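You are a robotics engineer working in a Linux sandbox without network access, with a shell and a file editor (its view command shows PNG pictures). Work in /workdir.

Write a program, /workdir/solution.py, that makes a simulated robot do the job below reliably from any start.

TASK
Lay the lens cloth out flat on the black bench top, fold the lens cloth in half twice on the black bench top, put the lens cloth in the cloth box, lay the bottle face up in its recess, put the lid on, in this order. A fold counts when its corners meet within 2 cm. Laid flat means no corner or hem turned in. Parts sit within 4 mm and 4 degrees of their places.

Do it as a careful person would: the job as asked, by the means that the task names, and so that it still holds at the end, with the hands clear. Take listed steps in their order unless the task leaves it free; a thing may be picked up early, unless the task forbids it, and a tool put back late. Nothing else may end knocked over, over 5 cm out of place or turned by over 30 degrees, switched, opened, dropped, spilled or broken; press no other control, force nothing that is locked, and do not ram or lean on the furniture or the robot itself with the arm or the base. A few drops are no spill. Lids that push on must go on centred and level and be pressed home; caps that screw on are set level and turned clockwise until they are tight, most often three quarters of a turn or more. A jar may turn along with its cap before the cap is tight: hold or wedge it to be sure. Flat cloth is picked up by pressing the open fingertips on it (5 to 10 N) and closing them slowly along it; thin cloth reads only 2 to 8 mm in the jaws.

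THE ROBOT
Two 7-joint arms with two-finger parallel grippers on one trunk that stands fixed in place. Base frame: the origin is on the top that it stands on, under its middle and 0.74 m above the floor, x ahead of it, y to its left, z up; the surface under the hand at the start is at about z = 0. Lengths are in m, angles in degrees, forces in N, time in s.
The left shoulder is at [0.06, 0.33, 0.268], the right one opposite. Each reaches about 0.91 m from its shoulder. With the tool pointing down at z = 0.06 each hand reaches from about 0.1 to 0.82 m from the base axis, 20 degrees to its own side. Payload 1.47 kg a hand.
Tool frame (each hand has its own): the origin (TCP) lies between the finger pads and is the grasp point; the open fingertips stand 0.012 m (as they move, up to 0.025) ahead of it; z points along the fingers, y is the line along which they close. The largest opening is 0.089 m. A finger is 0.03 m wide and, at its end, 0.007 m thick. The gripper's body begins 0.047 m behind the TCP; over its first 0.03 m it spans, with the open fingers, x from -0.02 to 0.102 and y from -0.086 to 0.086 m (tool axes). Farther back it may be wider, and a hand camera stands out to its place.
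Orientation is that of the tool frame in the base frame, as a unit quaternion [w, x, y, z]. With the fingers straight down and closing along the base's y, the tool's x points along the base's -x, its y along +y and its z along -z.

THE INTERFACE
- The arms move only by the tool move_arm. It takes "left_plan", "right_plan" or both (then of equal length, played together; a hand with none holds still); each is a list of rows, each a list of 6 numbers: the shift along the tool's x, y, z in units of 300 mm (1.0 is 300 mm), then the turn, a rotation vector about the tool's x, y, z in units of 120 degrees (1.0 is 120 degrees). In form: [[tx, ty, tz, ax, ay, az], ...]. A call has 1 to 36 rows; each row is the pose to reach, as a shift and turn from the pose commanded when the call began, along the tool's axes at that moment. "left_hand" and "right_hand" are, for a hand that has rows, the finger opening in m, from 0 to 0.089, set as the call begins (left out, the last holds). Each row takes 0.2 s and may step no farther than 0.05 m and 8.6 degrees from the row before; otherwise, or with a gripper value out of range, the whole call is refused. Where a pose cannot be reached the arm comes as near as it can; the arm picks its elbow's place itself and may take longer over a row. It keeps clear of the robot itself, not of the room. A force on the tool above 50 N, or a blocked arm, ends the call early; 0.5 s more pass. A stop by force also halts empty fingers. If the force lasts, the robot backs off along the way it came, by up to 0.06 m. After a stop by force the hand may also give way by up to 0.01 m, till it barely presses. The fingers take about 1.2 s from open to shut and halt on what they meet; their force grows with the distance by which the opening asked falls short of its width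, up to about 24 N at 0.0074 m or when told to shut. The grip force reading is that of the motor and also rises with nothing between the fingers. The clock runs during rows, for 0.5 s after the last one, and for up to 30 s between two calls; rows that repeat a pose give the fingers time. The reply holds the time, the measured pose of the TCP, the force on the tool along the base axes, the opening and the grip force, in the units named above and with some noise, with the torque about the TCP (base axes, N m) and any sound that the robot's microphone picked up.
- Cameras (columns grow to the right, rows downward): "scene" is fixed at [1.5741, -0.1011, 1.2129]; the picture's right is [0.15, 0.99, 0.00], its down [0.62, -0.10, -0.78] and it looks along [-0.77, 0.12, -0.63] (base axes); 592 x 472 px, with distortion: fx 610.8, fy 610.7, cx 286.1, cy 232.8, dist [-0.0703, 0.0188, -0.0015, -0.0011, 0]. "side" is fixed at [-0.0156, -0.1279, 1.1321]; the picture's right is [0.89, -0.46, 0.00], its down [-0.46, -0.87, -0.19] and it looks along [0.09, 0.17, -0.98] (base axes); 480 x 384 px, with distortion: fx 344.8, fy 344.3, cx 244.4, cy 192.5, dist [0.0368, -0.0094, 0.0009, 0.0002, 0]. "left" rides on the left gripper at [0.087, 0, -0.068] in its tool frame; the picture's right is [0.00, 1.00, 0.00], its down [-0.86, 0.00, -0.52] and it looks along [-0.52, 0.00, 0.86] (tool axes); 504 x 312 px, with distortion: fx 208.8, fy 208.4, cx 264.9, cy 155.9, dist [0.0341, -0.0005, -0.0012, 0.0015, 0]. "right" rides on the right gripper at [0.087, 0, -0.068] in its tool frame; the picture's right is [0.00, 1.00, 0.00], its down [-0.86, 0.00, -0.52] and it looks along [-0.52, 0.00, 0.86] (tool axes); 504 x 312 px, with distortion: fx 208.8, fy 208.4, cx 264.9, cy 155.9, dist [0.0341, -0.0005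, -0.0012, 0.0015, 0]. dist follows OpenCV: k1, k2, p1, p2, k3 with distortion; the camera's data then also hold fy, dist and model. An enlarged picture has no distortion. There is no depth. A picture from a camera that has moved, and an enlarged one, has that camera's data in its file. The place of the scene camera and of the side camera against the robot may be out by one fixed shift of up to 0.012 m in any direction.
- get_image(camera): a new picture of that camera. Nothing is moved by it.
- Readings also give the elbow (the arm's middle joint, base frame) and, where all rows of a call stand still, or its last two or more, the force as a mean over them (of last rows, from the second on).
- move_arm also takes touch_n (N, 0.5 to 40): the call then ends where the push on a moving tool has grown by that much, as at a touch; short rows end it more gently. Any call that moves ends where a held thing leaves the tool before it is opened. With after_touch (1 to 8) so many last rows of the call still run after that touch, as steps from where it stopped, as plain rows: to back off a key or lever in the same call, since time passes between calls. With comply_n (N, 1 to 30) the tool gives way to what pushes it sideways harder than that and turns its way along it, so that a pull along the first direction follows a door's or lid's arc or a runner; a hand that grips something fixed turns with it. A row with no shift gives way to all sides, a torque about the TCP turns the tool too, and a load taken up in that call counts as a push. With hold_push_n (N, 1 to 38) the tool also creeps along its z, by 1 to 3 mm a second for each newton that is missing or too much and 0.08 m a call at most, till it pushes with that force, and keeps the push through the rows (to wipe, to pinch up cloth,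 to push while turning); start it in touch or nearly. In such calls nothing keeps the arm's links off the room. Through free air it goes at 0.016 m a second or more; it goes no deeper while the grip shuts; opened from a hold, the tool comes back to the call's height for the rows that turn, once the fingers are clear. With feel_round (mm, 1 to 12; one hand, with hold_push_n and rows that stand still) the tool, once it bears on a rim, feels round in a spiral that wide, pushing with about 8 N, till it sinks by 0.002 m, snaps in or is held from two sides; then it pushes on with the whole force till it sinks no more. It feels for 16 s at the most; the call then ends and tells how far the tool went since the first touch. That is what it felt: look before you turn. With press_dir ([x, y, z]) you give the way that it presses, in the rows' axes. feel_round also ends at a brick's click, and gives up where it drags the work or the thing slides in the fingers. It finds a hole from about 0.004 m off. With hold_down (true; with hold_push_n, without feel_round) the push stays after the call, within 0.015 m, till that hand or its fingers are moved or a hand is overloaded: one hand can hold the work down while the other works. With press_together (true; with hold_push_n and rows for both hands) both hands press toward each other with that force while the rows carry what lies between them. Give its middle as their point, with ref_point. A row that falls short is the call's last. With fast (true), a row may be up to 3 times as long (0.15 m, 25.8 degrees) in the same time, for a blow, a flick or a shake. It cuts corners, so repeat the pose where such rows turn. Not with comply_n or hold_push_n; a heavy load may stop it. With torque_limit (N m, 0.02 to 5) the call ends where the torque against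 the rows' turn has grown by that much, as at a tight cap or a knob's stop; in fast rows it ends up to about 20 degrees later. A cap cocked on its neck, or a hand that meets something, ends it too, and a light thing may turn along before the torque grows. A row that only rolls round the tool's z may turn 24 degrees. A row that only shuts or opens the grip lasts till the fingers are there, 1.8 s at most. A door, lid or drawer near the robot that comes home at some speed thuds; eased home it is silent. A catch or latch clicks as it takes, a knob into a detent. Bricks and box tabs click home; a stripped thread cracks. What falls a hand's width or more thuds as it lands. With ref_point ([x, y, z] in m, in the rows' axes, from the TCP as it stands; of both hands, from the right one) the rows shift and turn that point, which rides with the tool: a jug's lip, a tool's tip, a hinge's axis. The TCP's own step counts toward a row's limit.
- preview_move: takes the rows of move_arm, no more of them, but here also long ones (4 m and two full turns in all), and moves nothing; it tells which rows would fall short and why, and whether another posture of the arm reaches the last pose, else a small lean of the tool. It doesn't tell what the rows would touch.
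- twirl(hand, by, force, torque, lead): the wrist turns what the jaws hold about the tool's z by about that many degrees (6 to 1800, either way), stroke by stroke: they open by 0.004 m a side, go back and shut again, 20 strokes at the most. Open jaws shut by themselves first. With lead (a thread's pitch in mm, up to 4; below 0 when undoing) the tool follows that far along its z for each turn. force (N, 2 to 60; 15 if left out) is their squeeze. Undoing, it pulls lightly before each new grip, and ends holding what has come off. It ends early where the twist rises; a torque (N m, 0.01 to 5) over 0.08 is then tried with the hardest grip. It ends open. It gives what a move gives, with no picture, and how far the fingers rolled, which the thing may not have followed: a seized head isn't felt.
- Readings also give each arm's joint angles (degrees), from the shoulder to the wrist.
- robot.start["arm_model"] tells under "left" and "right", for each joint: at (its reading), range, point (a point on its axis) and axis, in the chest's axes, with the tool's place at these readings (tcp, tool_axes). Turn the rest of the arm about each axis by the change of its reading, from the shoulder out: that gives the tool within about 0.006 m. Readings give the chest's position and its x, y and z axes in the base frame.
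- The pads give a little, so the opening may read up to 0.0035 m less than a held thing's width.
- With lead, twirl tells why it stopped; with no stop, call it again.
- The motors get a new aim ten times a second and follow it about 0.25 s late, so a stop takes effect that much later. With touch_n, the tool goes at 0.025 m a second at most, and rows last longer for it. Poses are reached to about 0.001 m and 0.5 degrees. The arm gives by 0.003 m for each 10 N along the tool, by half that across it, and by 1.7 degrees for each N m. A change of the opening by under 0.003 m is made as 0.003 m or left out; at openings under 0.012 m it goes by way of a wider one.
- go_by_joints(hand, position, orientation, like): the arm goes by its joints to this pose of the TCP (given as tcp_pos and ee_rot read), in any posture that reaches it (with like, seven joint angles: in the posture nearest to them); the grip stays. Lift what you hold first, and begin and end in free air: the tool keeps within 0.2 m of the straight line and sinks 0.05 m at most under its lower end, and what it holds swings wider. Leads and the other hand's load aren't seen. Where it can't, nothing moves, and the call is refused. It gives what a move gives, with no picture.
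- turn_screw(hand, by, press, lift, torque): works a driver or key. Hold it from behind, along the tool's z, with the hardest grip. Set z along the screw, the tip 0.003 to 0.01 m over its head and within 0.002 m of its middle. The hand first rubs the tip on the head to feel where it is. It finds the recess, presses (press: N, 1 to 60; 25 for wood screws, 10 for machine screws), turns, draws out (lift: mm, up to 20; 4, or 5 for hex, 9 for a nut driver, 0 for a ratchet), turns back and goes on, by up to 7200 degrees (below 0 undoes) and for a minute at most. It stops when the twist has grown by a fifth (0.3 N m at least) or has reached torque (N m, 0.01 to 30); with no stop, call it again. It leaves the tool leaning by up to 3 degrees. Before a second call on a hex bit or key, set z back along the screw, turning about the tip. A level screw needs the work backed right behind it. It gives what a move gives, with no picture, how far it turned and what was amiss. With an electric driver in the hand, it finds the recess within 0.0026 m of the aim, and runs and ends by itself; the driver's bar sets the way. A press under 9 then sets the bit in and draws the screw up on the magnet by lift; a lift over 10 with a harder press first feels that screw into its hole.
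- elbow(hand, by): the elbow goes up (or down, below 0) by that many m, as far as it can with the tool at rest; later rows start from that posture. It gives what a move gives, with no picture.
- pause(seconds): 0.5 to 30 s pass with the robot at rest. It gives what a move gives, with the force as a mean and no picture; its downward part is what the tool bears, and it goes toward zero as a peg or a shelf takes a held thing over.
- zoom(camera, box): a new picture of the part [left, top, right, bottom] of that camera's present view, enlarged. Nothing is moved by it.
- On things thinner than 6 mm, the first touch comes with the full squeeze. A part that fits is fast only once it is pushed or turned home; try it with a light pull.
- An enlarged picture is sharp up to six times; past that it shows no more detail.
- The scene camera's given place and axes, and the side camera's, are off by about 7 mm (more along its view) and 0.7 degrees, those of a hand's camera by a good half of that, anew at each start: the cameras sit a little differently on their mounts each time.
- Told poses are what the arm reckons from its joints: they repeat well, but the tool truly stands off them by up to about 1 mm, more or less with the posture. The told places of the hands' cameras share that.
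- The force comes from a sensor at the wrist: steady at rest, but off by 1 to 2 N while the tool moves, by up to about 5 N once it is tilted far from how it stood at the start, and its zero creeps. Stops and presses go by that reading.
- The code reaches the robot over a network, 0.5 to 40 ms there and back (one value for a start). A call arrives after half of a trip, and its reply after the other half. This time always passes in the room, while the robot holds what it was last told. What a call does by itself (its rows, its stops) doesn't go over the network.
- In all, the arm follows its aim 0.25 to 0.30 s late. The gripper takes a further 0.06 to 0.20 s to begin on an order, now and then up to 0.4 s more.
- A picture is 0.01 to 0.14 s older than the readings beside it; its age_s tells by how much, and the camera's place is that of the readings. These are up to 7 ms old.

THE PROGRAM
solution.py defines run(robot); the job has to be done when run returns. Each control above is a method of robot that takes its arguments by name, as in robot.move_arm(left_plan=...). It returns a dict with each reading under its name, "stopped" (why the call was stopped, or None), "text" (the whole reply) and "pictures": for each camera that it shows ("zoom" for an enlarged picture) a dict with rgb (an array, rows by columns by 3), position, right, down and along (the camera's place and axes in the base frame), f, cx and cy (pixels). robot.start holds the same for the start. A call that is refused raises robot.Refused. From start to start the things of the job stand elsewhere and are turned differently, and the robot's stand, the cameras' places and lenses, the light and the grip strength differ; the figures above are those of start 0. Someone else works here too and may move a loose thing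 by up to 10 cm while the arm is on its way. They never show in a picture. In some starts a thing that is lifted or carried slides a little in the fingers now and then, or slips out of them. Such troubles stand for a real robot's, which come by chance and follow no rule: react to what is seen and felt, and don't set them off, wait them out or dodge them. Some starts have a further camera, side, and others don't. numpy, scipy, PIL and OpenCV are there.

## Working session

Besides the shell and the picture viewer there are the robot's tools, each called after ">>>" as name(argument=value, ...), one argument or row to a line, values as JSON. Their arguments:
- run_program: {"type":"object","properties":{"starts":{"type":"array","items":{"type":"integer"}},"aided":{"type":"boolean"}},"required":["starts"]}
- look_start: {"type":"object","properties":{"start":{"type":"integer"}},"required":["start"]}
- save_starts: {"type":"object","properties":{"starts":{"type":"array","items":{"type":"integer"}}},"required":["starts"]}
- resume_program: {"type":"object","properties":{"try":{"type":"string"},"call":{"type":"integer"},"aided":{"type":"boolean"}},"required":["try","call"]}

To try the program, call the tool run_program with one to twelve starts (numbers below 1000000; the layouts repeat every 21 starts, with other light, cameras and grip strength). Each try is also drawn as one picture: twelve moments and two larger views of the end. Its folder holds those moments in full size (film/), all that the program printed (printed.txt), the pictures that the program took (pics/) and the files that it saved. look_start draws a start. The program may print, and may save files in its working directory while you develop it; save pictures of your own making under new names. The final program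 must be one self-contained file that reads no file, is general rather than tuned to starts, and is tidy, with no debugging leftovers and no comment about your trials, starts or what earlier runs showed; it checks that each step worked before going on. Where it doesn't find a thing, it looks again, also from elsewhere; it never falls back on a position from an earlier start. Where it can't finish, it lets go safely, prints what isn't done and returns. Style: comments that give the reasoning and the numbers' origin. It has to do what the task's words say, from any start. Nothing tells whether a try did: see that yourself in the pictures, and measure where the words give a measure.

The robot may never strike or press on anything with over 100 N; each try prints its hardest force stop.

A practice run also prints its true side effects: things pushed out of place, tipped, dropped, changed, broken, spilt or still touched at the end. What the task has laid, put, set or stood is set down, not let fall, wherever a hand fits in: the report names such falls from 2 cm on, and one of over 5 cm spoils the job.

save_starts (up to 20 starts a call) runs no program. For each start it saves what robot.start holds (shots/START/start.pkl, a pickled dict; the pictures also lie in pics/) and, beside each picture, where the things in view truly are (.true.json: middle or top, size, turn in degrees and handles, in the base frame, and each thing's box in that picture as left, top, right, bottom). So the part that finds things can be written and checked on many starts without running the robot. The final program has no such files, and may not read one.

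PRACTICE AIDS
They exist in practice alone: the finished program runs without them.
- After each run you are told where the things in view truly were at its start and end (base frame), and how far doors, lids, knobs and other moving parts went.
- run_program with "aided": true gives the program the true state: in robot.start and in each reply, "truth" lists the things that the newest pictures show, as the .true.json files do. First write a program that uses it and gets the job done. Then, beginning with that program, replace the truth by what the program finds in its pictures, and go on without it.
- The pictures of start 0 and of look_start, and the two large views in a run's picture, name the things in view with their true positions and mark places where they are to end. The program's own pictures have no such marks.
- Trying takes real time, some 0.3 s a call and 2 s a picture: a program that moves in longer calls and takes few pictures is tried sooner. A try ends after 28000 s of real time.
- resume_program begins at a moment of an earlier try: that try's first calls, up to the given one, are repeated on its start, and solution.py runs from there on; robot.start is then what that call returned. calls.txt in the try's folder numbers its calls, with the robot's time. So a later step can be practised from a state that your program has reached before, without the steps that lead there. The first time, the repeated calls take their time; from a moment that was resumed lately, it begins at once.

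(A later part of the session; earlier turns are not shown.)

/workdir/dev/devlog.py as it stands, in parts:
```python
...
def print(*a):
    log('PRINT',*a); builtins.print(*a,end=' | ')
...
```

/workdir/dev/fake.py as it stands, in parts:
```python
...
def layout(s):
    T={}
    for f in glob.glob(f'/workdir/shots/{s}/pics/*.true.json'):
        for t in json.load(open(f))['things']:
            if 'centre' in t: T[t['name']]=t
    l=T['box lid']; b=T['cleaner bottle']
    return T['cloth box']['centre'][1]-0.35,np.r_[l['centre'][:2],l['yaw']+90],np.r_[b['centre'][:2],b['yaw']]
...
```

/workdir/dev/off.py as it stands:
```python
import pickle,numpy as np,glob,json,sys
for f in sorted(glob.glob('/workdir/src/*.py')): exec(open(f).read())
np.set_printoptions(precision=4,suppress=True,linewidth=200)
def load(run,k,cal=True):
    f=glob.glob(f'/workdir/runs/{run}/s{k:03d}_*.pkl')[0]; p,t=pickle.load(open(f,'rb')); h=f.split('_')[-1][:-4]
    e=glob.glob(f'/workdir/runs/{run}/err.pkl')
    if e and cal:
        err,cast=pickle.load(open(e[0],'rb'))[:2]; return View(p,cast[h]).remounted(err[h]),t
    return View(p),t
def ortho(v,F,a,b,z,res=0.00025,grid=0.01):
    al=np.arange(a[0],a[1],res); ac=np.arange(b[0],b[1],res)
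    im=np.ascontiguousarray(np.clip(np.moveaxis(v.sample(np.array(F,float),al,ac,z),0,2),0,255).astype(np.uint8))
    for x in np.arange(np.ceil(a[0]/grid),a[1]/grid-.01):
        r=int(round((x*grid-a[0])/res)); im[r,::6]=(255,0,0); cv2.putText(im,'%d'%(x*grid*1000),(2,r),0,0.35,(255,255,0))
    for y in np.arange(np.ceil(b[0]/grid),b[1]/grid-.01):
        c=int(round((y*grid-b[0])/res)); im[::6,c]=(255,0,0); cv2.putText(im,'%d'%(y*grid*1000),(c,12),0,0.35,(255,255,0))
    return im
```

View /tmp/a.png

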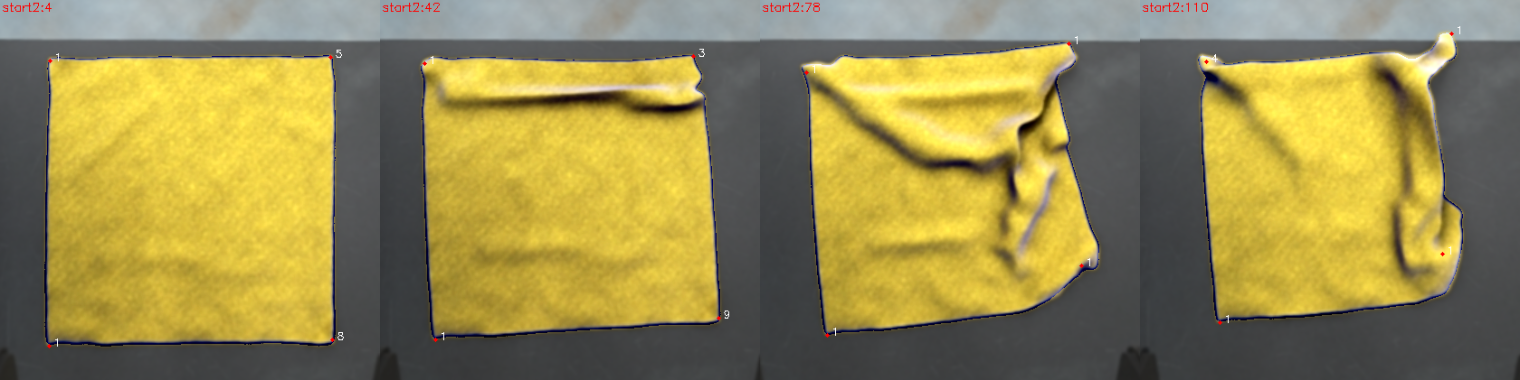

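```bash
cd /workdir; ls runs | tail -30; cat dev/t25.py; cat dev/c4.py; cat dev/crop.py; cat dev/fake.py
```

```text
037_start2
038_start2
039_start2
040_start2
041_start2
042_start2
043_start2
044_start2
045_start2
046_start2
047_start2
048_start2
049_start2
050_start2
051_start13
052_start21
052_start23
052_start24
052_start25
052_start26
052_start30
052_start34
052_start39
053_start21
054_start21
055_start21
056_start2
057_start2
058_start2
059_start2
exec(open('/workdir/dev/off.py').read())
import re,os
for run in sys.argv[1:]:
  if not os.path.exists(f'runs/{run}/log.txt'): continue
  for l in open(f'runs/{run}/log.txt'):
    if l.startswith('STATE'):
        k,op=int(l.split()[1]),float(l.split()[2])
        try: v,t=load(run,k)
        except IndexError: continue
        c=np.array(t['lens cloth']['own_corners']); o=Outline(v); n=np.sort(np.linalg.norm(c[:,None]-c[None],axis=2),axis=1)
        if op>0.9: size=(CLOTH,CLOTH)
        elif n[:,1].max()<0.04 and n[:,3].min()>0.25: size=(CLOTH,HALF)
        elif n.max()<0.04: size=(HALF,HALF)
        else: continue
        f=o.fit(*size); idx=[np.argmin(np.linalg.norm(c[:,:2]-x,axis=1)) for x in f.corners]
        print(run,k,op,'%.3f'%o.share,'stray %2.0f'%(f.stray*1e3),'gaps',(f.gaps*1e3).round().astype(int),'exc',(f.excess*1e3).round().astype(int),'| true',(np.linalg.norm(c[idx,:2]-f.corners,axis=1)*1e3).round().astype(int),'z',(c[idx,2]*1e3).round().astype(int))
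def T(r,tag,p=(0.35,0,0.03)): side(r,np.array(p),0.2); stack(r,tag)
def spread2(J,r,var):
    A=J.arms; A.park('left'); o=J.see_cloth('right'); F=o.fit(CLOTH,CLOTH); stack(r,'flat'); print((F.gaps*1e3).round())
    far=sorted(F.corners,key=lambda c:-c[0])[:2]; K=dict(zip(HANDS,sorted(far,key=lambda c:-c[1])))
    J.park(); yaws={}
    for h in HANDS:
        turn,bite,opening,lean=var[h]; inward=bearing(F.frame[:2]-K[h]); xy=K[h]+bite*towards(inward)
        yaw=inward+180 if turn==90 else J._closing_yaw(h,xy,inward)+turn*SIDE[h]
        A.hop(h,raised(A.grasp_pose(h,xy,yaw),0.12)); ok=J.pinch({h:(xy,yaw)},opening); print(h,ok,A.opening(h))
        yaws[h]=A.at(h)[3]+wrap(-SIDE[h]*135-inward)
    x,y=J.place
    def pair(half, ahead=0.05, z=0.345, out=0):
        lean = np.clip((0.06 - ahead) * 700 * z, 0, 42)
        if out: return {h: tip_pose((x + ahead, y + half * SIDE[h]), z-TIPS_DOWN+0.00015*var[h][3], yaws[h], var[h][3]*towards(30*SIDE[h]) if var[h][3] else (lean,0)) for h in HANDS}
        return {h: pose((x + ahead, y + half * SIDE[h]), z, yaws[h], (lean, 0)) for h in HANDS}
    A.move({h:[raised(A.at(h),0.09),pair(0.12,0.08,0.2)[h],pair(0.115)[h]] for h in HANDS})
    half=J.stretch(pair,0.115,0.155); print('half',half)
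    def go(*stops,**k): A.move({h:[pair(half,*s)[h] for s in stops] for h in HANDS},**k)
    go((-0.175, 0.335), step=0.025, rest=4)
    go((-0.15, 0.305), (-0.02,0.17,1),(0.10, 0.05,1), (0.125, 0.032,1), step=0.035)
    A.grip(HANDS,0.06); A.rise(HANDS,0.12)
def main(r):
    J=resume(r); A=J.arms
    for var in VARS: spread2(J,r,var)
    A.park('left'); o=J.see_cloth('right'); F=o.fit(CLOTH,CLOTH); stack(r,'flat'); print((F.gaps*1e3).round())
VARS=[dict(left=(90,0.022,0.05,0),right=(90,0.022,0.05,0)),dict(left=(90,0.018,0.05,0),right=(90,0.03,0.05,0)),dict(left=(90,0.022,0.05,40),right=(90,0.022,0.05,40))]
exec(open('/workdir/dev/off.py').read())
ims=[]
for a in sys.argv[1:]:
    run,k=a.split(':'); v,t=load(run,int(k)); o=Outline(v); c=np.array(t['lens cloth']['own_corners'])
    al=np.arange(0.56,0.14,-0.001)+0; ac=np.arange(0.21,-0.21,-0.001)
    im=np.ascontiguousarray(np.clip(np.moveaxis(v.sample(np.array([0,o.middle[1],0.]),al,ac,0.002),0,2),0,255).astype(np.uint8))
    g=im.astype(float); m=np.median(g[is_yellow(*np.moveaxis(g,2,0))],axis=0); y=is_yellow(*np.moveaxis(g,2,0)); im[y]=np.clip(m+(g[y]-m)*3,0,255)
    for x in c: cv2.circle(im,(int((0.21-x[1]+o.middle[1])*1000),int((0.56-x[0])*1000)),2,(255,0,0),-1); cv2.putText(im,'%d'%(x[2]*1000),(int((0.21-x[1]+o.middle[1])*1000)+5,int((0.56-x[0])*1000)),0,0.4,(255,255,255))
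    cv2.putText(im,a[4:],(2,12),0,0.45,(255,0,0)); ims.append(cv2.resize(im,(380,380)))
while len(ims)%4: ims.append(ims[0]*0)
cv2.imwrite('/tmp/a.png',np.vstack([np.hstack(ims[i:i+4]) for i in range(0,len(ims),4)])[:,:,::-1])
exec(open('/workdir/dev/off.py').read())
class Fake:
    class Refused(Exception): pass
    def __init__(s,start=5,verbose=True):
        s.start=pickle.load(open(f'/workdir/shots/{start}/start.pkl','rb')); s.v=verbose
        ch=np.array(s.start['chest position']); s.arm={h:Arm(h,s.start['arm_model'][h],ch) for h in HANDS}
        s.j={h:np.array(s.start[h+'_joint angles'],float) for h in HANDS}; s.w={h:0.089 for h in HANDS}
    def reply(s):
        r=dict(stopped=None,text='')
        for h in HANDS:
            p,R=s.arm[h].forward(s.j[h])[:2]; x,y,z,w=Rot.from_matrix(R).as_quat()
            r.update({h+'_tcp_pos':p,h+'_ee_rot':[w,x,y,z],h+'_joint angles':s.j[h],h+'_gripper_width':max(s.w[h],0.002),h+'_grip_force':20*(s.w[h]<0.003),h+'_mean force':[0,0,0],h+'_force':[0,0,0]})
        return r
    def get_image(s,camera): return s.start
    def go_by_joints(s,hand,like,**k): s.j[hand]=np.array(like); return s.reply()
    def elbow(s,hand,by):
        arm=s.arm[hand]; j=s.j[hand]; p,R=arm.forward(j)[:2]; q=pose_of(p,Rot.from_matrix(R))
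        for _ in range(60):
            tcp,rot,pts,ax=arm.forward(j); n=np.linalg.svd(np.vstack([np.cross(ax,tcp-pts).T,ax.T]))[2][-1]
            c=[arm.follow(j+d*n,q) for d in (-3,3)]; z=[arm.forward(x)[2][3][2] for x in c]
            if max(z)<=pts[3][2]: break
            j=c[int(np.argmax(z))]
        s.j[hand]=j; return s.reply()
    def move_arm(s,**k):
        for h in HANDS:
            if h+'_plan' in k:
                p,R=s.arm[h].forward(s.j[h])[:2]; R=Rot.from_matrix(R)
                for row in k[h+'_plan']:
                    q=pose_of(p+R.apply(np.array(row[:3])*0.3),R*Rot.from_rotvec(np.array(row[3:])*120,degrees=True)); s.j[h]=s.arm[h].follow(s.j[h],q)
                s.w[h]=k.get(h+'_hand',s.w[h])
                if s.v and len(k[h+'_plan'])>3: print('  ',h,q.round(2),s.j[h].round().astype(int),'room %.3f'%s.arm[h].room(s.j[h]))
        return s.reply()
def job(yb,verbose=False):
    J=Job(Fake(verbose=verbose)); J.park(); J.things.update({BOX:np.array([0.305,yb+0.35,0])})
    J.place=np.array([0.3425,min(0.04,yb+0.35-0.3025)])
    def take(hand,tip,bites=None):
        A=J.arms; yaw=J._closing_yaw(hand,tip.xy,tip.inward); A.hop(hand,A.view_pose(hand,tip.xy,0.21,[yaw]))
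        xy=tip.xy+0.016*towards(tip.inward); J.pinch({hand:(xy,yaw)},0.04); print('   take',hand,A.at(hand).round(2)); return tip
    J.take=take
    return J

def layout(s):
    T={}
    for f in glob.glob(f'/workdir/shots/{s}/pics/*.true.json'):
        for t in json.load(open(f))['things']:
            if 'centre' in t: T[t['name']]=t
    l=T['box lid']; b=T['cleaner bottle']
    return T['cloth box']['centre'][1]-0.35,np.r_[l['centre'][:2],l['yaw']+90],np.r_[b['centre'][:2],b['yaw']]
def where(t):
    import traceback; return str(t)+' '+str([(f.name,f.lineno) for f in traceback.extract_tb(t.__traceback__)][1:4])
def why(A,h,j):
    arm=A.arm[h]; b=arm.balls(j)
    d=dict(wall=(b[:,0]-WALL_X-b[:,3]),pole=np.hypot(b[:,0],b[:,1])-POLE_RADIUS-b[:,3])
    o={k:(round(v.min(),3),int(v.argmin())) for k,v in d.items()}; o['col']=round(gap_between(b[:4],b[-7:]),3); o['cam']=round(b[-1,2]-b[-1,3],3); o['all']=round(A.room(h,j),3); o['gap']=round(A.gap({h:j}),3)
    return {k:(tuple(map(float,v)) if isinstance(v,tuple) else float(v)) for k,v in o.items()}
```

```bash
cd /workdir; cat dev/t15.py; cat dev/off.py; cat dev/t22.py; for s in 21 24 26 30 34; do echo "== $s"; grep -E "^(PRINT|BEGIN|STATE)" runs/052_start$s/log.txt | cut -c1-70 | tr '\n' ';' | cut -c1-1800; echo; done
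```

```text
exec(open('/workdir/dev/fake.py').read())
import builtins,time
Fake.n=0
print=lambda *a:builtins.print(*a) if a[0] not in ("high","seated") else None
for s in range(21):
    yb,l,b=layout(s); t0=time.time()
    J=job(yb); P=J.porter; A=J.arms; J.place[0]=0.3475; J.things[LID]=l; J.things[BOTTLE]=b
    def find(hand,thing,guess,lift): A.hop(hand,A.view_pose(hand,guess[:2],thing.close_up+lift,A.arm[hand].heading(guess)+np.array([0,-45,45,-90,90]))); return Sight(guess,lift,None)
    J.eyes.find=find; P.holds=lambda *a:True
    c0=P.pick_up; L=[]
    def pu(h,t,q,sp):
        if not A.rehearsing: L.append('%s %s %d/%d'%(h[0],t.name,q[4:]@towards(q[3]),round(q[4:]@towards(q[3]+90))))
        else: L.append('.')
        c0(h,t,q,sp)
    P.pick_up=pu
    try:
        J.make_room(); L.append('|')
        P.install(BOTTLE,J.place); del J.things[BOTTLE]; P.install(LID,J.place-[0,0.02])
    except Exception as t: import traceback; builtins.print(s,t,[f.name for f in traceback.extract_tb(t.__traceback__)],[(A.at(h).round(2),A.joints(h).round()) for h in HANDS])
    builtins.print(s,' '.join(L),'%.1fs'%(time.time()-t0))
import pickle,numpy as np,glob,json,sys
for f in sorted(glob.glob('/workdir/src/*.py')): exec(open(f).read())
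np.set_printoptions(precision=4,suppress=True,linewidth=200)
def load(run,k,cal=True):
    f=glob.glob(f'/workdir/runs/{run}/s{k:03d}_*.pkl')[0]; p,t=pickle.load(open(f,'rb')); h=f.split('_')[-1][:-4]
    e=glob.glob(f'/workdir/runs/{run}/err.pkl')
    if e and cal:
        err,cast=pickle.load(open(e[0],'rb'))[:2]; return View(p,cast[h]).remounted(err[h]),t
    return View(p),t
def ortho(v,F,a,b,z,res=0.00025,grid=0.01):
    al=np.arange(a[0],a[1],res); ac=np.arange(b[0],b[1],res)
    im=np.ascontiguousarray(np.clip(np.moveaxis(v.sample(np.array(F,float),al,ac,z),0,2),0,255).astype(np.uint8))
    for x in np.arange(np.ceil(a[0]/grid),a[1]/grid-.01):
        r=int(round((x*grid-a[0])/res)); im[r,::6]=(255,0,0); cv2.putText(im,'%d'%(x*grid*1000),(2,r),0,0.35,(255,255,0))
    for y in np.arange(np.ceil(b[0]/grid),b[1]/grid-.01):
        c=int(round((y*grid-b[0])/res)); im[::6,c]=(255,0,0); cv2.putText(im,'%d'%(y*grid*1000),(c,12),0,0.35,(255,255,0))
    return im
exec(open('/workdir/dev/off.py').read())
import os
for d in sorted(glob.glob('/workdir/runs/0[2-5]*_start*')):
  if not os.path.exists(d+'/err.pkl'): continue
  E=pickle.load(open(d+'/err.pkl','rb'))
  if isinstance(E,dict): continue
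  err,cast=E[:2]
  if not isinstance(cast,dict): continue
  for f in sorted(glob.glob(d+'/s*_[lr]*.pkl')):
    p,t=pickle.load(open(f,'rb')); b=t.get('cleaner bottle'); h=f.split('_')[-1][:-4]
    if not b or not 0.22<p['position'][2]<0.26: continue
    v=View(p,cast[h]).remounted(err[h]); u=v.pixels(np.array(b['centre']))
    if np.abs(u-np.array(p['rgb'].shape[1::-1])/2).max()>80: continue
    s=BOTTLE.spot(v); F=np.r_[b['centre'][:2],b['yaw']]
    print(f[14:],p['rgb'].shape[:2],round(p['f']),None if s is None else ((s.frame-F)*[1000,1000,1]).round(1),None if s is None else round((s.lift-b['centre'][2]+0.014)*1000,1))
== 21
STATE 48 0.19;PRINT share 0.18 stray 0.068 [228. 295.  81.   8.];BEGIN unfurl 49;PRINT trail left 0.29;PRINT trail right 0.312;PRINT trail left 0.3;PRINT trail right 0.372;PRINT diagonal 0.3;STATE 146 0.44;PRINT share 0.44 stray 0.139 [ 88. 229.  16.   0.];BEGIN spread 147;BEGIN spread 147;PRINT way 1 -73;BEGIN spread 147;STATE 186 0.98;PRINT share 0.99 stray 0.008 [ 2.  8.  0. 11.];STATE 215 0.98;PRINT share 0.99 stray 0.007 [2. 9. 1. 7.];BEGIN first_fold 215;STATE 236 0.52;PRINT TRUE miss 0.025;PRINT fold [  0.346  -0.062 179.497] 0.0077 [0.002 0.007 0.004 0.001] ;BEGIN second_fold 236;PRINT clamp left 0.0027;PRINT clamp right 0.0032;PRINT end [ 0.483 -0.053  3.767  0.159];STATE 269 0.25;PRINT TRUE miss 0.028;PRINT fold [ 0.402 -0.053 91.345] 0.0045 [0.002 0.    0.    0.001] [0.;BEGIN stow 269;PRINT clamp left 0.0047;PRINT folding the cloth: not all layers are in the fingers;STATE 292 0.25;PRINT share 0.22 stray 0.092 [  4. 160. 254. 163.];STATE 302 0.26;PRINT share 0.25 stray 0.143 [235. 160.   5. 169.];BEGIN unfurl 303;PRINT trail left 0.158;PRINT laying the cloth flat: the arms would meet;PRINT folding the cloth: the arms would meet;

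== 24
STATE 48 0.19;PRINT share 0.19 stray 0.063 [228. 293.  88.  12.];BEGIN unfurl 49;PRINT trail right 0.357;PRINT trail left 0.366;PRINT diagonal 0.32;STATE 122 0.51;PRINT share 0.52 stray 0.140 [ 43. 195.  64.   9.];BEGIN spread 123;PRINT way -1 -97;BEGIN spread 123;STATE 157 0.8;PRINT share 0.78 stray 0.017 [25.  3. 42. 64.];STATE 173 0.91;PRINT share 0.88 stray 0.011 [17.  3. 31. 35.];STATE 183 0.99;PRINT share 0.99 stray 0.013 [ 3.  3.  5. 19.];STATE 193 0.98;PRINT share 0.99 stray 0.013 [ 2.  5.  5. 19.];STATE 209 0.94;PRINT share 0.96 stray 0.019 [ 5.  6. 10. 28.];BEGIN unfurl 210;PRINT trail right 0.387;PRINT trail left 0.367;PRINT diagonal 0.31;STATE 269 0.71;PRINT share 0.73 stray 0.100 [140.  38.   7.  16.];BEGIN unfurl 270;PRINT trail right 0.389;PRINT trail left 0.365;PRINT diagonal 0.31;STATE 331 0.36;PRINT share 0.36 stray 0.138 [  9.  11. 198. 232.];BEGIN unfurl 332;PRINT trail right 0.355;PRINT trail left 0.382;PRINT diagonal 0.31;STATE 405 0.5;PRINT share 0.52 stray 0.138 [ 42. 189.  67.  10.];BEGIN spread 406;PRINT way -1 30;BEGIN spread 406;STATE 443 0.55;PRINT share 0.57 stray 0.118 [  2.  16. 157. 120.];BEGIN spread 444;PRINT way 1 60;BEGIN spread 444;STATE 479 0.71;PRINT share 0.71 stray 0.074 [ 1. 37. 85. 66.];BEGIN spread 480;PRINT way -1 -85;BEGIN spread 480;STATE 512 0.81;PRINT share 0.83 stray 0.054 [ 5. 22. 61. 61.];STATE 522 0.84;PRINT share 0.87 stray 0.041 [39. 53. 11. 18.];BEGIN spread 523;PRINT way -1 -3;BEGIN spread 523;STATE 557 0.87;PRINT share 0.90 stray 0.029 [ 6. 32. 31. 37.];STATE 567 0.88;PRINT share 0.90 stray 0.033 [22. 46. 10. 18.];BEGIN spread 568;PRINT way -1 -92;BEGIN spread 568;STATE 602 0.87;PRINT share 0.85 stray 0.011 [16.  2. 37. 56.];STATE 618 0.93;PRINT share 0.93 stray 0.008 [11.  4. 15. 30.];STATE 628 0.99;PRINT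 share

== 26
STATE 60 0.2;PRINT share 0.19 stray 0.071 [210.  10. 118. 310.];BEGIN unfurl 61;PRINT trail left 0.201;PRINT trail right 0.29;PRINT trail left 0.275;PRINT trail right 0.31;PRINT diagonal 0.27;STATE 157 0.48;PRINT share 0.47 stray 0.152 [113. 210.  11.   6.];BEGIN spread 158;BEGIN spread 158;PRINT way 1 -75;BEGIN spread 158;STATE 197 0.71;PRINT share 0.71 stray 0.107 [  9.   4. 108.  54.];STATE 205 0.71;PRINT share 0.71 stray 0.108 [ 10.   7. 107.  54.];BEGIN spread 206;PRINT way -1 8;BEGIN spread 206;STATE 243 0.81;PRINT share 0.79 stray 0.005 [ 8.  3. 67. 66.];STATE 259 0.83;PRINT share 0.81 stray 0.003 [ 2.  3. 58. 58.];STATE 267 1.0;PRINT share 1.02 stray 0.003 [4. 1. 2. 4.];STATE 276 1.0;PRINT share 1.02 stray 0.004 [2. 2. 3. 2.];BEGIN first_fold 276;STATE 297 0.51;PRINT TRUE miss 0.016;PRINT fold [  0.344  -0.059 179.532] 0.0086 [0.002 0.002 0.002 0.003] ;BEGIN second_fold 297;PRINT clamp left 0.0025;PRINT clamp right 0.0039;PRINT end [ 0.479 -0.063 -0.307  0.159];STATE 330 0.27;PRINT TRUE miss 0.019;PRINT fold [ 0.399 -0.061 88.711] 0.0053 [0.001 0.001 0.001 0.002] [0.;BEGIN stow 330;PRINT clamp left 0.0045;PRINT folding the cloth: not all layers are in the fingers;STATE 353 0.25;PRINT share 0.22 stray 0.090 [  7. 157. 236. 176.];STATE 363 0.26;PRINT share 0.26 stray 0.151 [160.   5. 159. 230.];BEGIN unfurl 364;PRINT trail left 0.144;PRINT laying the cloth flat: the arms would meet;PRINT folding the cloth: the arms would meet;

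== 30
STATE 46 0.18;PRINT share 0.18 stray 0.089 [ 96.  10. 233. 309.];BEGIN unfurl 47;PRINT trail left 0.265;PRINT trail right 0.344;PRINT trail left 0.372;PRINT trail right 0.404;PRINT diagonal 0.32;STATE 144 0.47;PRINT share 0.47 stray 0.150 [  7.   3. 207. 154.];BEGIN spread 145;PRINT way 1 -64;BEGIN spread 145;STATE 185 0.95;PRINT share 0.97 stray 0.028 [10.  0. 35.  1.];STATE 195 0.92;PRINT share 0.94 stray 0.035 [11.  3. 43.  3.];BEGIN spread 196;PRINT way -1 -89;BEGIN spread 196;STATE 232 0.81;PRINT share 0.79 stray 0.006 [ 9.  3. 67. 60.];STATE 248 0.87;PRINT share 0.85 stray 0.003 [ 2.  1. 57. 39.];STATE 258 1.0;PRINT share 1.01 stray 0.004 [0. 5. 1. 4.];STATE 268 1.0;PRINT share 1.02 stray 0.004 [0. 4. 1. 3.];BEGIN first_fold 268;STATE 287 0.5;PRINT TRUE miss 0.012;PRINT fold [  0.346  -0.061 179.958] 0.0077 [0.002 0.002 0.002 0.002] ;BEGIN second_fold 287;PRINT clamp left 0.0027;PRINT clamp right 0.0027;PRINT end [ 0.482 -0.056  1.079  0.16 ];STATE 320 0.26;PRINT TRUE miss 0.007;PRINT fold [ 0.401 -0.057 92.025] 0.0052 [0.002 0.001 0.002 0.001] [0.;BEGIN stow 320;PRINT clamp left 0.0043;PRINT folding the cloth: not all layers are in the fingers;STATE 343 0.25;PRINT share 0.22 stray 0.095 [  4. 158. 254. 165.];STATE 353 0.26;PRINT share 0.26 stray 0.151 [230. 161.   6. 159.];BEGIN unfurl 354;PRINT trail left 0.127;PRINT laying the cloth flat: the right hand has no room at [0.32 0.2 ];PRINT folding the cloth: the arms would meet;

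== 34
STATE 36 0.17;PRINT share 0.16 stray 0.072 [303. 239.   6.  89.];BEGIN unfurl 37;PRINT trail left 0.331;PRINT trail right 0.401;PRINT diagonal 0.33;STATE 97 0.44;PRINT share 0.43 stray 0.133 [250.  11.   6.  59.];BEGIN spread 98;PRINT way 1 -68;BEGIN spread 98;STATE 136 0.97;PRINT share 1.00 stray 0.014 [ 0.  9.  1. 21.];STATE 165 0.98;PRINT share 0.99 stray 0.004 [ 4.  6. 18.  1.];STATE 174 1.0;PRINT share 1.00 stray 0.006 [8. 3. 6. 4.];STATE 183 0.99;PRINT share 1.00 stray 0.007 [9. 1. 5. 5.];BEGIN first_fold 183;STATE 204 0.5;PRINT TRUE miss 0.005;PRINT fold [ 0.346 -0.058  0.636] 0.0073 [0.006 0.002 0.002 0.008] [0.;BEGIN second_fold 204;PRINT clamp left 0.0031;PRINT clamp right 0.0023;PRINT end [ 0.491 -0.047  5.587  0.16 ];STATE 237 0.26;PRINT TRUE miss 0.015;PRINT fold [ 0.408 -0.05  92.939] 0.0038 [0.001 0.001 0.001 0.001] [0.;BEGIN stow 237;PRINT clamp left 0.0047;PRINT folding the cloth: not all layers are in the fingers;STATE 260 0.24;PRINT share 0.21 stray 0.086 [  3. 160. 254. 176.];STATE 270 0.27;PRINT share 0.26 stray 0.151 [161. 232. 160.   6.];BEGIN unfurl 271;PRINT trail left 0.13;PRINT laying the cloth flat: the right hand has no room at [0.31 0.21];PRINT folding the cloth: the arms would meet;
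```

```bash
cd /workdir; cat > dev/t26.py <<'E'
exec(open('/workdir/dev/off.py').read())
for d in sorted(glob.glob('/workdir/runs/*_start*')):
    last={}
    for f in sorted(glob.glob(d+'/s[0-9]*_*.pkl')):
        try: p,t=pickle.load(open(f,'rb'))
        except Exception: continue
        if not isinstance(t,dict): continue
        for n in ('cleaner bottle','box lid','cloth box'):
            if n in t:
                c=np.array(t[n]['centre'])
                if n in last and 0.01<np.linalg.norm(c-last[n])<0.105: print(f[14:],n,last[n],c)
                last[n]=c
E
python3 dev/t26.py; grep -vE "^\s+(!!|cloth)" runs/052_start25/log.txt | cut -c1-150 | sed -n 1,110p | grep -E "^\[|right \[|PRINT" | tail -50
```

```text
013_start5/s04_kite.pkl box lid [ 0.344 -0.381  0.019] [ 0.335 -0.286  0.019]
024_start20/s120_right.pkl cloth box [0.305 0.18  0.025] [0.299 0.192 0.025]
024_start20/s187_right.pkl cloth box [0.299 0.192 0.025] [0.293 0.205 0.025]
024_start5/s180_right.pkl cleaner bottle [ 0.127 -0.17   0.014] [ 0.115 -0.181  0.014]
029_start16/s046_right.pkl cleaner bottle [ 0.132 -0.2    0.014] [ 0.062 -0.169  0.014]
029_start6/s047_right.pkl cleaner bottle [ 0.152 -0.027  0.014] [ 0.098 -0.112  0.014]
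048_start2/s027_left.pkl cleaner bottle [0.348 0.042 0.014] [0.347 0.042 0.035]
048_start2/s039_left.pkl cleaner bottle [0.205 0.381 0.038] [0.205 0.383 0.018]
049_start2/s031_left.pkl box lid [0.348 0.015 0.033] [0.348 0.016 0.053]
050_start2/s009_left.pkl box lid [0.304 0.376 0.079] [0.306 0.38  0.061]
050_start2/s011_left.pkl box lid [0.306 0.38  0.061] [0.305 0.379 0.078]
050_start2/s016_left.pkl box lid [0.305 0.379 0.078] [0.312 0.381 0.065]
050_start2/s018_left.pkl box lid [0.312 0.381 0.065] [0.31  0.38  0.078]
050_start2/s023_left.pkl box lid [0.31  0.38  0.078] [0.302 0.38  0.061]
050_start2/s025_left.pkl box lid [0.302 0.38  0.061] [0.303 0.38  0.08 ]
050_start2/s030_left.pkl box lid [0.303 0.38  0.08 ] [0.301 0.386 0.065]
050_start2/s032_left.pkl box lid [0.301 0.386 0.065] [0.301 0.385 0.079]
050_start2/s037_left.pkl box lid [0.301 0.385 0.079] [0.3   0.376 0.065]
050_start2/s039_left.pkl box lid [0.3   0.376 0.065] [0.299 0.376 0.08 ]
050_start2/s044_left.pkl box lid [0.299 0.376 0.08 ] [0.314 0.38  0.065]
050_start2/s046_left.pkl box lid [0.314 0.38  0.065] [0.313 0.379 0.08 ]
050_start2/s051_left.pkl box lid [0.313 0.379 0.08 ] [0.3   0.393 0.065]
050_start2/s053_left.pkl box lid [0.3   0.393 0.065] [0.299 0.393 0.08 ]
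050_start2/s058_left.pkl box lid [0.299 0.393 0.08 ] [0.304 0.375 0.069]
050_start2/s060_left.pkl box lid [0.304 0.375 0.069] [0.304 0.375 0.08 ]
050_start2/s065_left.pkl box lid [0.304 0.375 0.08 ] [0.3   0.381 0.069]
052_start24/s048_right.pkl box lid [ 0.371 -0.488  0.019] [ 0.385 -0.465  0.019]
052_start25/s058_right.pkl cleaner bottle [ 0.11  -0.093  0.014] [ 0.023 -0.117  0.014]
052_start26/s047_right.pkl cleaner bottle [ 0.127 -0.17   0.014] [ 0.088 -0.171  0.014]
052_start26/s060_right.pkl box lid [ 0.345 -0.381  0.019] [ 0.385 -0.347  0.019]
052_start30/s046_right.pkl box lid [ 0.367 -0.333  0.019] [ 0.386 -0.368  0.019]
     right [ 0.42  -0.449  0.26  -0.229 -0.    -0.115] F [0.3, 0.0, -0.1] w 0.0887 0.0 j [-16, -18, -2, 130, 0, 68, -17]
[#35 46s real 48] go_by_joints {}
[#36 46s real 49] zoom {'camera': 'left', 'box': [127, 0, 403, 261]}
[#37 48s real 51] go_by_joints {}
[#38 48s real 51] zoom {'camera': 'left', 'box': [118, 0, 411, 270]}
[#39 52s real 54] go_by_joints {}
[#40 52s real 55] zoom {'camera': 'left', 'box': [118, 0, 411, 269]}
[#41 55s real 58] go_by_joints {}
[#42 56s real 59] go_by_joints {}
[#43 56s real 59] zoom {'camera': 'left', 'box': [119, 0, 411, 269]}
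[#44 58s real 61] go_by_joints {}
[#45 58s real 62] zoom {'camera': 'left', 'box': [189, 46, 341, 198]}
[#46 61s real 64] go_by_joints {}
[#47 64s real 66] go_by_joints {}
     right [ 0.112 -0.08   0.172 77.982 -0.178 -0.144] F [0.4, 0.2, 0.2] w 0.0887 0.1 j [76, -42, 1, 161, 1, 60, 0]
[#48 64s real 67] zoom {'camera': 'right', 'box': [193, 51, 336, 194]}
[#49 68s real 70] go_by_joints {}
     right [  0.11   -0.091   0.12  -54.156   1.619  -2.372] F [-0.1, 0.0, 0.7] w 0.0887 0.0 j [61, -42, 18, 170, 18, 50, 117]
[#50 69s real 71] move_arm {'right_plan': 5, 'right_hand': 0.064}
     right [  0.11   -0.092   0.08  -53.745   2.087  -2.47 ] F [0.3, -0.1, 0.2] w 0.064 0.1 j [61, -34, 19, 173, 21, 39, 115]
[#51 72s real 73] move_arm {'right_plan': 2, 'touch_n': 6}
     right [  0.11   -0.091   0.034 -54.156   1.721  -2.425] F [0.7, 0.1, 0.5] w 0.064 0.1 j [61, -20, 22, 175, 24, 23, 114]
[#52 73s real 75] move_arm {'right_plan': 1, 'right_hand': 0.0}
     right [  0.11   -0.092   0.034 -54.001   1.724  -2.421] F [0.6, 0.2, 0.5] w 0.0 15.7 j [61, -20, 22, 175, 24, 23, 114]
[#53 75s real 76] move_arm {'right_plan': 1, 'right_hand': 0.041}
     right [  0.11   -0.091   0.034 -54.001   1.724  -2.421] F [0.6, 0.2, 0.6] w 0.0413 0.0 j [61, -20, 22, 175, 24, 23, 114]
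[#54 76s real 77] move_arm {'right_plan': 1}
     right [  0.11   -0.092   0.055 -54.156   1.669  -2.527] F [0.2, 0.1, 0.5] w 0.0413 0.2 j [61, -27, 21, 174, 23, 30, 115]
[#55 76s real 78] move_arm {'right_plan': 2}
     right [  0.109  -0.091   0.135 -54.156   1.669  -2.527] F [0.8, -0.1, 0.3] w 0.0413 0.1 j [60, -45, 17, 169, 18, 54, 116]
PRINT moving the bottle: the bottle is not in the fingers
[#56 80s real 80] go_by_joints {}
     right [ 0.111 -0.081  0.172 78.232  0.161 -0.017] F [0.3, 0.2, 0.1] w 0.0413 0.0 j [77, -42, 1, 161, 1, 60, 0]
[#57 81s real 81] move_arm {'right_plan': 1, 'right_hand': 0.089}
     right [ 0.112 -0.082  0.172 78.071  0.161 -0.017] F [0.3, 0.0, 0.2] w 0.0885 0.1 j [77, -42, 1, 161, 1, 60, 0]
[#58 81s real 82] zoom {'camera': 'right', 'box': [193, 51, 336, 194]}
[#59 83s real 84] go_by_joints {}
     right [ 0.42  -0.33   0.159 -0.115  0.344 -0.   ] F [0.5, -0.1, 0.1] w 0.0885 0.1 j [0, -15, 0, 145, 0, 50, 0]
[#60 86s real 87] go_by_joints {}
     right [ -0.008  -0.146   0.15   55.048 -12.098 -11.881] F [1.0, -0.9, 0.8] w 0.0885 0.1 j [110, -68, 21, 177, 4, 65, 62]
[#61 86s real 87] zoom {'camera': 'right', 'box': [187, 45, 340, 199]}
PRINT moving the bottle: the right hand has no free way with the bottle
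[#62 97s real 104] go_by_joints {}
     right [ -0.008  -0.144   0.15   55.048 -12.098 -11.881] F [0.8, -0.7, 0.8] w 0.0885 0.0 j [110, -68, 21, 176, 4, 65, 62]
[#63 97s real 105] zoom {'camera': 'right', 'box': [188, 46, 341, 199]}
PRINT moving the bottle: the right hand has no free way with the bottle
[#64 107s real 121] go_by_joints {}
     right [ -0.007  -0.145   0.15   55.048 -12.198 -11.933] F [1.0, -0.7, 1.0] w 0.0885 0.0 j [110, -68, 21, 177, 4, 65, 62]
[#65 107s real 122] zoom {'camera': 'right', 'box': [187, 46, 340, 199]}
PRINT moving the bottle: the right hand has no free way with the bottle
```

```bash
cd /workdir; ls runs/013_start5; python3 - <<'E'
import pickle,glob
for f in sorted(glob.glob('runs/013_start5/s*.pkl')):
    p,t=pickle.load(open(f,'rb')); print(f,{n:(v['centre'],v.get('yaw')) for n,v in t.items() if n in('box lid','cleaner bottle')})
for k in (48,58):
    p,t=pickle.load(open(glob.glob('runs/052_start25/s%03d*.pkl'%k)[0],'rb')); print({n:(v['centre'],v.get('yaw')) for n,v in t.items() if n in('box lid','cleaner bottle')})
E
grep -E "^\[|right \[|left \[" runs/013_start5/log.txt | cut -c1-130 | head -70; python3 - <<'E'
exec(open('/workdir/dev/fake.py').read())
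for s in range(21): print(s,layout(s))
E
```

```text
calls.txt
film
film.png
log.txt
pics
printed.txt
s01_init.pkl
s01_init.png
s02_hang.pkl
s02_hang.png
s03_shaken.pkl
s03_shaken.png
s04_kite.pkl
s04_kite.png
s05_hang.pkl
s05_hang.png
s06_shaken.pkl
s06_shaken.png
s07_kite.pkl
s07_kite.png
solution.py
runs/013_start5/s01_init.pkl {'cleaner bottle': ([0.127, -0.17, 0.014], -157.0), 'box lid': ([0.344, -0.381, 0.019], -168.0)}
runs/013_start5/s02_hang.pkl {'cleaner bottle': ([0.127, -0.17, 0.014], -157.0), 'box lid': ([0.344, -0.381, 0.019], -168.0)}
runs/013_start5/s03_shaken.pkl {'cleaner bottle': ([0.127, -0.17, 0.014], -157.0), 'box lid': ([0.344, -0.381, 0.019], -168.0)}
runs/013_start5/s04_kite.pkl {'cleaner bottle': ([0.127, -0.17, 0.014], -157.0), 'box lid': ([0.335, -0.286, 0.019], -168.0)}
runs/013_start5/s05_hang.pkl {'cleaner bottle': ([0.127, -0.17, 0.014], -157.0), 'box lid': ([0.335, -0.286, 0.019], -168.0)}
runs/013_start5/s06_shaken.pkl {'cleaner bottle': ([0.127, -0.17, 0.014], -157.0), 'box lid': ([0.335, -0.286, 0.019], -168.0)}
runs/013_start5/s07_kite.pkl {'cleaner bottle': ([0.127, -0.17, 0.014], -157.0), 'box lid': ([0.335, -0.286, 0.019], -168.0)}
{'cleaner bottle': ([0.11, -0.093, 0.014], 126.0), 'box lid': ([0.317, -0.198, 0.019], -174.0)}
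{'cleaner bottle': ([0.023, -0.117, 0.014], 125.0), 'box lid': ([0.317, -0.198, 0.019], -174.0)}
[#1 4s real 3] go_by_joints {}
     right [ 0.4   -0.25   0.3   14.818  0.03  -0.227] F [0.4, 0.1, 0.5] w 0.0888 0.0 j [12, -25, 0, 129, 0, 75, -2]
[#2 6s real 6] go_by_joints {}
     left [0.4   0.42  0.28  0.115 0.114 0.115] F [-0.2, 0.2, -0.3] w 0.0888 0.1 j [-13, -24, -1, 131, 0, 72, -14]
[#3 9s real 8] move_arm {'right_plan': 5, 'fast': True}
     right [  0.153   0.088   0.226   0.    -19.      0.23 ] F [0.1, 0.1, 0.1] w 0.0888 0.0 j [12, -25, 67, 129, 5, 57, 75]
[#4 9s real 9] zoom {'camera': 'right', 'box': [70, 0, 460, 210]}
[#5 11s real 12] move_arm {'right_plan': 4, 'fast': True, 'right_hand': 0.032}
     right [ 0.298  0.021  0.1   70.463 -0.385  0.149] F [0.2, -0.1, 0.2] w 0.0316 0.0 j [13, 3, 42, 136, -4, 40, -10]
[#6 12s real 14] move_arm {'right_plan': 2}
     right [ 0.299  0.021  0.026 70.463  0.385 -0.149] F [-0.3, 0.3, 2.2] w 0.0316 0.1 j [17, 17, 36, 137, -20, 29, 0]
[#7 13s real 17] move_arm {'right_plan': 3, 'hold_push_n': 7, 'right_hand': 0.032}
     right [ 0.299  0.021  0.026 70.622  0.452 -0.242] F [-1.1, -1.5, 8.0] w 0.0321 0.9 j [17, 17, 36, 137, -20, 29, 0]
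[#8 14s real 20] move_arm {'right_plan': 1, 'hold_push_n': 7, 'right_hand': 0.022}
     right [ 0.298  0.022  0.027 70.716  0.584 -0.428] F [-1.0, -0.5, 7.4] w 0.0224 0.4 j [17, 17, 36, 137, -19, 29, 0]
[#9 15s real 23] move_arm {'right_plan': 1, 'hold_push_n': 7, 'right_hand': 0.013}
     right [ 0.298  0.022  0.027 70.716  0.172 -0.44 ] F [-1.0, 0.5, 5.3] w 0.0136 0.3 j [17, 17, 36, 138, -20, 29, 0]
[#10 16s real 26] move_arm {'right_plan': 1, 'hold_push_n': 7, 'right_hand': 0.0}
     right [ 0.299  0.022  0.026 70.716  0.319 -0.054] F [-0.5, -0.1, 5.2] w 0.0 18.0 j [17, 17, 36, 137, -20, 29, 0]
[#11 20s real 33] move_arm {'right_plan': 15}
     right [  0.36    0.198   0.498   0.117 -10.356 -18.223] F [-0.1, 0.1, 0.1] w 0.0 18.3 j [35, 21, 38, 54, -16, 86, 67]
[#12 20s real 34] zoom {'camera': 'scene', 'box': [300, 42, 592, 343]}
[#13 22s real 36] move_arm {'right_plan': 8, 'fast': True}
     right [  0.36    0.2     0.5    -0.233 -10.296 -18.306] F [-0.2, 0.0, 0.0] w 0.0 17.9 j [35, 22, 40, 53, -17, 87, 68]
[#14 22s real 37] zoom {'camera': 'scene', 'box': [300, 42, 592, 343]}
[#15 27s real 41] move_arm {'right_plan': 18}
     right [ 0.36  -0.239  0.079 -0.115 -0.115  0.   ] F [-0.1, -0.2, 0.1] w 0.0 17.6 j [4, -14, 13, 159, 5, 34, 12]
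[#16 28s real 43] move_arm {'left_plan': 2, 'fast': True}
     left [ 0.344  0.235  0.283  0.115  2.412 -4.583] F [0.3, -0.2, -0.4] w 0.0888 0.0 j [-2, -34, 18, 136, 6, 79, 11]
[#17 29s real 44] elbow {'by': 0.1}
     left [ 0.345  0.235  0.283 -0.     2.637 -4.127] F [-0.3, 0.3, 0.0] w 0.0888 0.1 j [10, -32, 7, 136, 1, 79, 17]
[#18 30s real 44] elbow {'by': 0.1}
     right [ 0.36  -0.239  0.079 -0.115 -0.115  0.   ] F [-0.3, -0.1, 0.0] w 0.0 18.0 j [4, -14, 13, 159, 5, 34, 12]
[#19 30s real 45] move_arm {'left_plan': 1, 'fast': True}
     left [ 0.317  0.142  0.286  0.    -5.621 -6.653] F [0.0, 0.0, -0.4] w 0.0888 0.0 j [15, -34, 21, 136, 3, 74, 32]
[#20 31s real 46] elbow {'by': 0.1}
     left [ 0.317  0.142  0.286  0.115 -5.616 -6.201] F [0.0, 0.1, -0.1] w 0.0888 0.1 j [25, -33, 13, 137, -1, 74, 36]
[#21 32s real 47] elbow {'by': 0.1}
     right [ 0.36  -0.239  0.079 -0.115 -0.115  0.   ] F [-0.2, 0.0, 0.3] w 0.0 18.2 j [4, -14, 13, 159, 5, 34, 12]
[#22 33s real 48] move_arm {'left_plan': 1, 'fast': True}
     left [  0.289   0.051   0.287  -0.116 -18.755  -0.096] F [-0.2, -0.2, -0.2] w 0.0888 0.0 j [28, -35, 26, 140, 0, 60, 51]
[#23 33s real 48] zoom {'camera': 'left', 'box': [70, 0, 460, 210]}
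[#24 34s real 51] move_arm {'left_plan': 4, 'fast': True}
     left [ 0.4    0.419  0.28  -0.229 -0.114  0.459] F [0.2, 0.1, -0.7] w 0.0888 0.0 j [13, -27, -23, 131, -10, 73, -5]
[#25 36s real 53] move_arm {'right_plan': 1, 'right_hand': 0.04}
     right [ 0.361 -0.24   0.078 -0.115 -0.115  0.   ] F [-0.2, -0.2, 0.1] w 0.04 0.1 j [4, -14, 13, 159, 5, 34, 12]
[#26 37s real 54] move_arm {'right_plan': 1, 'fast': True}
     right [ 0.36  -0.239  0.129 -0.115 -0.344  0.   ] F [0.2, -0.2, 0.0] w 0.04 0.1 j [2, -23, 14, 156, 7, 46, 10]
[#27 39s real 56] move_arm {'right_plan': 5, 'fast': True, 'right_hand': 0.032}
     right [ 0.144  0.18   0.102 -1.49   0.115 -0.001] F [0.1, -0.2, 0.2] w 0.0321 0.0 j [36, 25, 47, 115, -24, 49, 99]
[#28 40s real 58] move_arm {'right_plan': 2}
     right [ 0.144  0.181  0.028 -1.375  0.115 -0.001] F [-0.2, 0.0, 3.5] w 0.0323 0.8 j [42, 34, 39, 115, -32, 41, 104]
[#29 41s real 62] move_arm {'right_plan': 3, 'hold_push_n': 7, 'right_hand': 0.032}
     right [ 0.143  0.181  0.028 -1.375 -0.001 -0.115] F [0.5, -0.8, 8.3] w 0.0323 0.5 j [43, 34, 39, 115, -32, 41, 104]
[#30 43s real 67] move_arm {'right_plan': 1, 'hold_push_n': 7, 'right_hand': 0.022}
     right [ 0.143  0.181  0.028 -1.26  -0.113  0.116] F [0.3, -1.9, 7.7] w 0.0211 1.1 j [43, 33, 39, 115, -32, 41, 104]
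[#31 44s real 72] move_arm {'right_plan': 1, 'hold_push_n': 7, 'right_hand': 0.013}
     right [ 0.143  0.181  0.028 -1.146  0.344 -0.003] F [-0.1, -1.7, 7.5] w 0.0108 1.5 j [42, 34, 39, 116, -32, 41, 103]
[#32 49s real 94] move_arm {'right_plan': 1, 'hold_push_n': 7, 'right_hand': 0.0}
     right [ 0.143  0.181  0.028 -1.031  0.227 -0.231] F [-0.1, -1.5, 7.2] w 0.0032 4.1 j [42, 33, 39, 116, -32, 41, 103]
[#33 52s real 102] move_arm {'right_plan': 1, 'right_hand': 0.008}
     right [ 0.142  0.181  0.028 -1.146  0.228 -0.117] F [0.7, -0.5, 2.6] w 0.0084 0.0 j [43, 33, 39, 116, -32, 41, 103]
[#34 54s real 108] move_arm {'right_plan': 1, 'right_hand': 0.0}
     right [ 0.141  0.181  0.028 -1.031  0.229 -0.002] F [0.3, -1.0, 3.1] w 0.0028 22.1 j [43, 34, 39, 116, -32, 41, 103]
[#35 57s real 121] move_arm {'right_plan': 14}
     right [  0.359   0.198   0.497  -0.233 -10.295 -18.419] F [0.2, 0.3, -0.3] w 0.0028 21.4 j [31, 22, 45, 55, -19, 86, 69]
[#36 57s real 122] zoom {'camera': 'scene', 'box': [300, 42, 592, 343]}
[#37 60s real 130] move_arm {'right_plan': 8, 'fast': True}
     right [  0.359   0.201   0.502   0.35  -10.551 -18.016] F [0.1, 0.1, -0.2] w 0.0028 21.9 j [33, 24, 45, 51, -21, 89, 69]
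[#38 60s real 131] zoom {'camera': 'scene', 'box': [300, 42, 592, 343]}
0 (0.13, array([  0.348,  -0.169, 255.   ]), array([ 0.095, -0.173, 38.   ]))
1 (0.030000000000000027, array([  0.333,  -0.354, -71.   ]), array([   0.036,   -0.148, -133.   ]))
2 (0.030000000000000027, array([  0.331,  -0.409, 177.   ]), array([  0.023,  -0.206, -93.   ]))
3 (-0.16999999999999998, array([  0.371,  -0.488, -82.   ]), array([  0.108,  -0.567, 136.   ]))
4 (0.18000000000000005, array([  0.317,  -0.198, -84.   ]), array([  0.11 ,  -0.093, 126.   ]))
5 (0.030000000000000027, array([  0.344,  -0.381, -78.   ]), array([   0.127,   -0.17 , -157.   ]))
6 (0.18000000000000005, array([  0.375,  -0.141, 269.   ]), array([  0.152,  -0.027, -43.   ]))
7 (-0.16999999999999998, array([  0.346,  -0.543, 108.   ]), array([  0.08 ,  -0.568, -36.   ]))
8 (0.030000000000000027, array([ 0.296, -0.289, 91.   ]), array([  0.031,  -0.193, 150.   ]))
9 (-0.06999999999999995, array([  0.367,  -0.333, 103.   ]), array([  0.175,  -0.522, -88.   ]))
10 (-0.16999999999999998, array([ 0.288, -0.511, 90.   ]), array([ -0.013,  -0.487, 101.   ]))
11 (0.08000000000000002, array([  0.372,  -0.255, 267.   ]), array([  0.2  ,  -0.237, -91.   ]))
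12 (0.13, array([  0.352,  -0.137, -86.   ]), array([  0.118,  -0.164, -64.   ]))
13 (-0.06999999999999995, array([  0.381,  -0.435, 100.   ]), array([  0.163,  -0.485, -74.   ]))
14 (0.030000000000000027, array([  0.343,  -0.341, -88.   ]), array([  0.072,  -0.174, -77.   ]))
15 (-0.16999999999999998, array([ 0.298, -0.513, 94.   ]), array([ 0.08 , -0.563, 59.   ]))
16 (0.030000000000000027, array([  0.335,  -0.243, 266.   ]), array([   0.132,   -0.2  , -172.   ]))
17 (0.13, array([  0.287,  -0.149, -83.   ]), array([ 0.002, -0.137, 74.   ]))
18 (-0.16999999999999998, array([  0.33 ,  -0.578, 246.   ]), array([   0.119,   -0.55 , -118.   ]))
19 (0.030000000000000027, array([  0.282,  -0.42 , 180.   ]), array([   0.076,   -0.133, -148.   ]))
20 (-0.16999999999999998, array([  0.331,  -0.604, 200.   ]), array([  0.051,  -0.566, 157.   ]))
```

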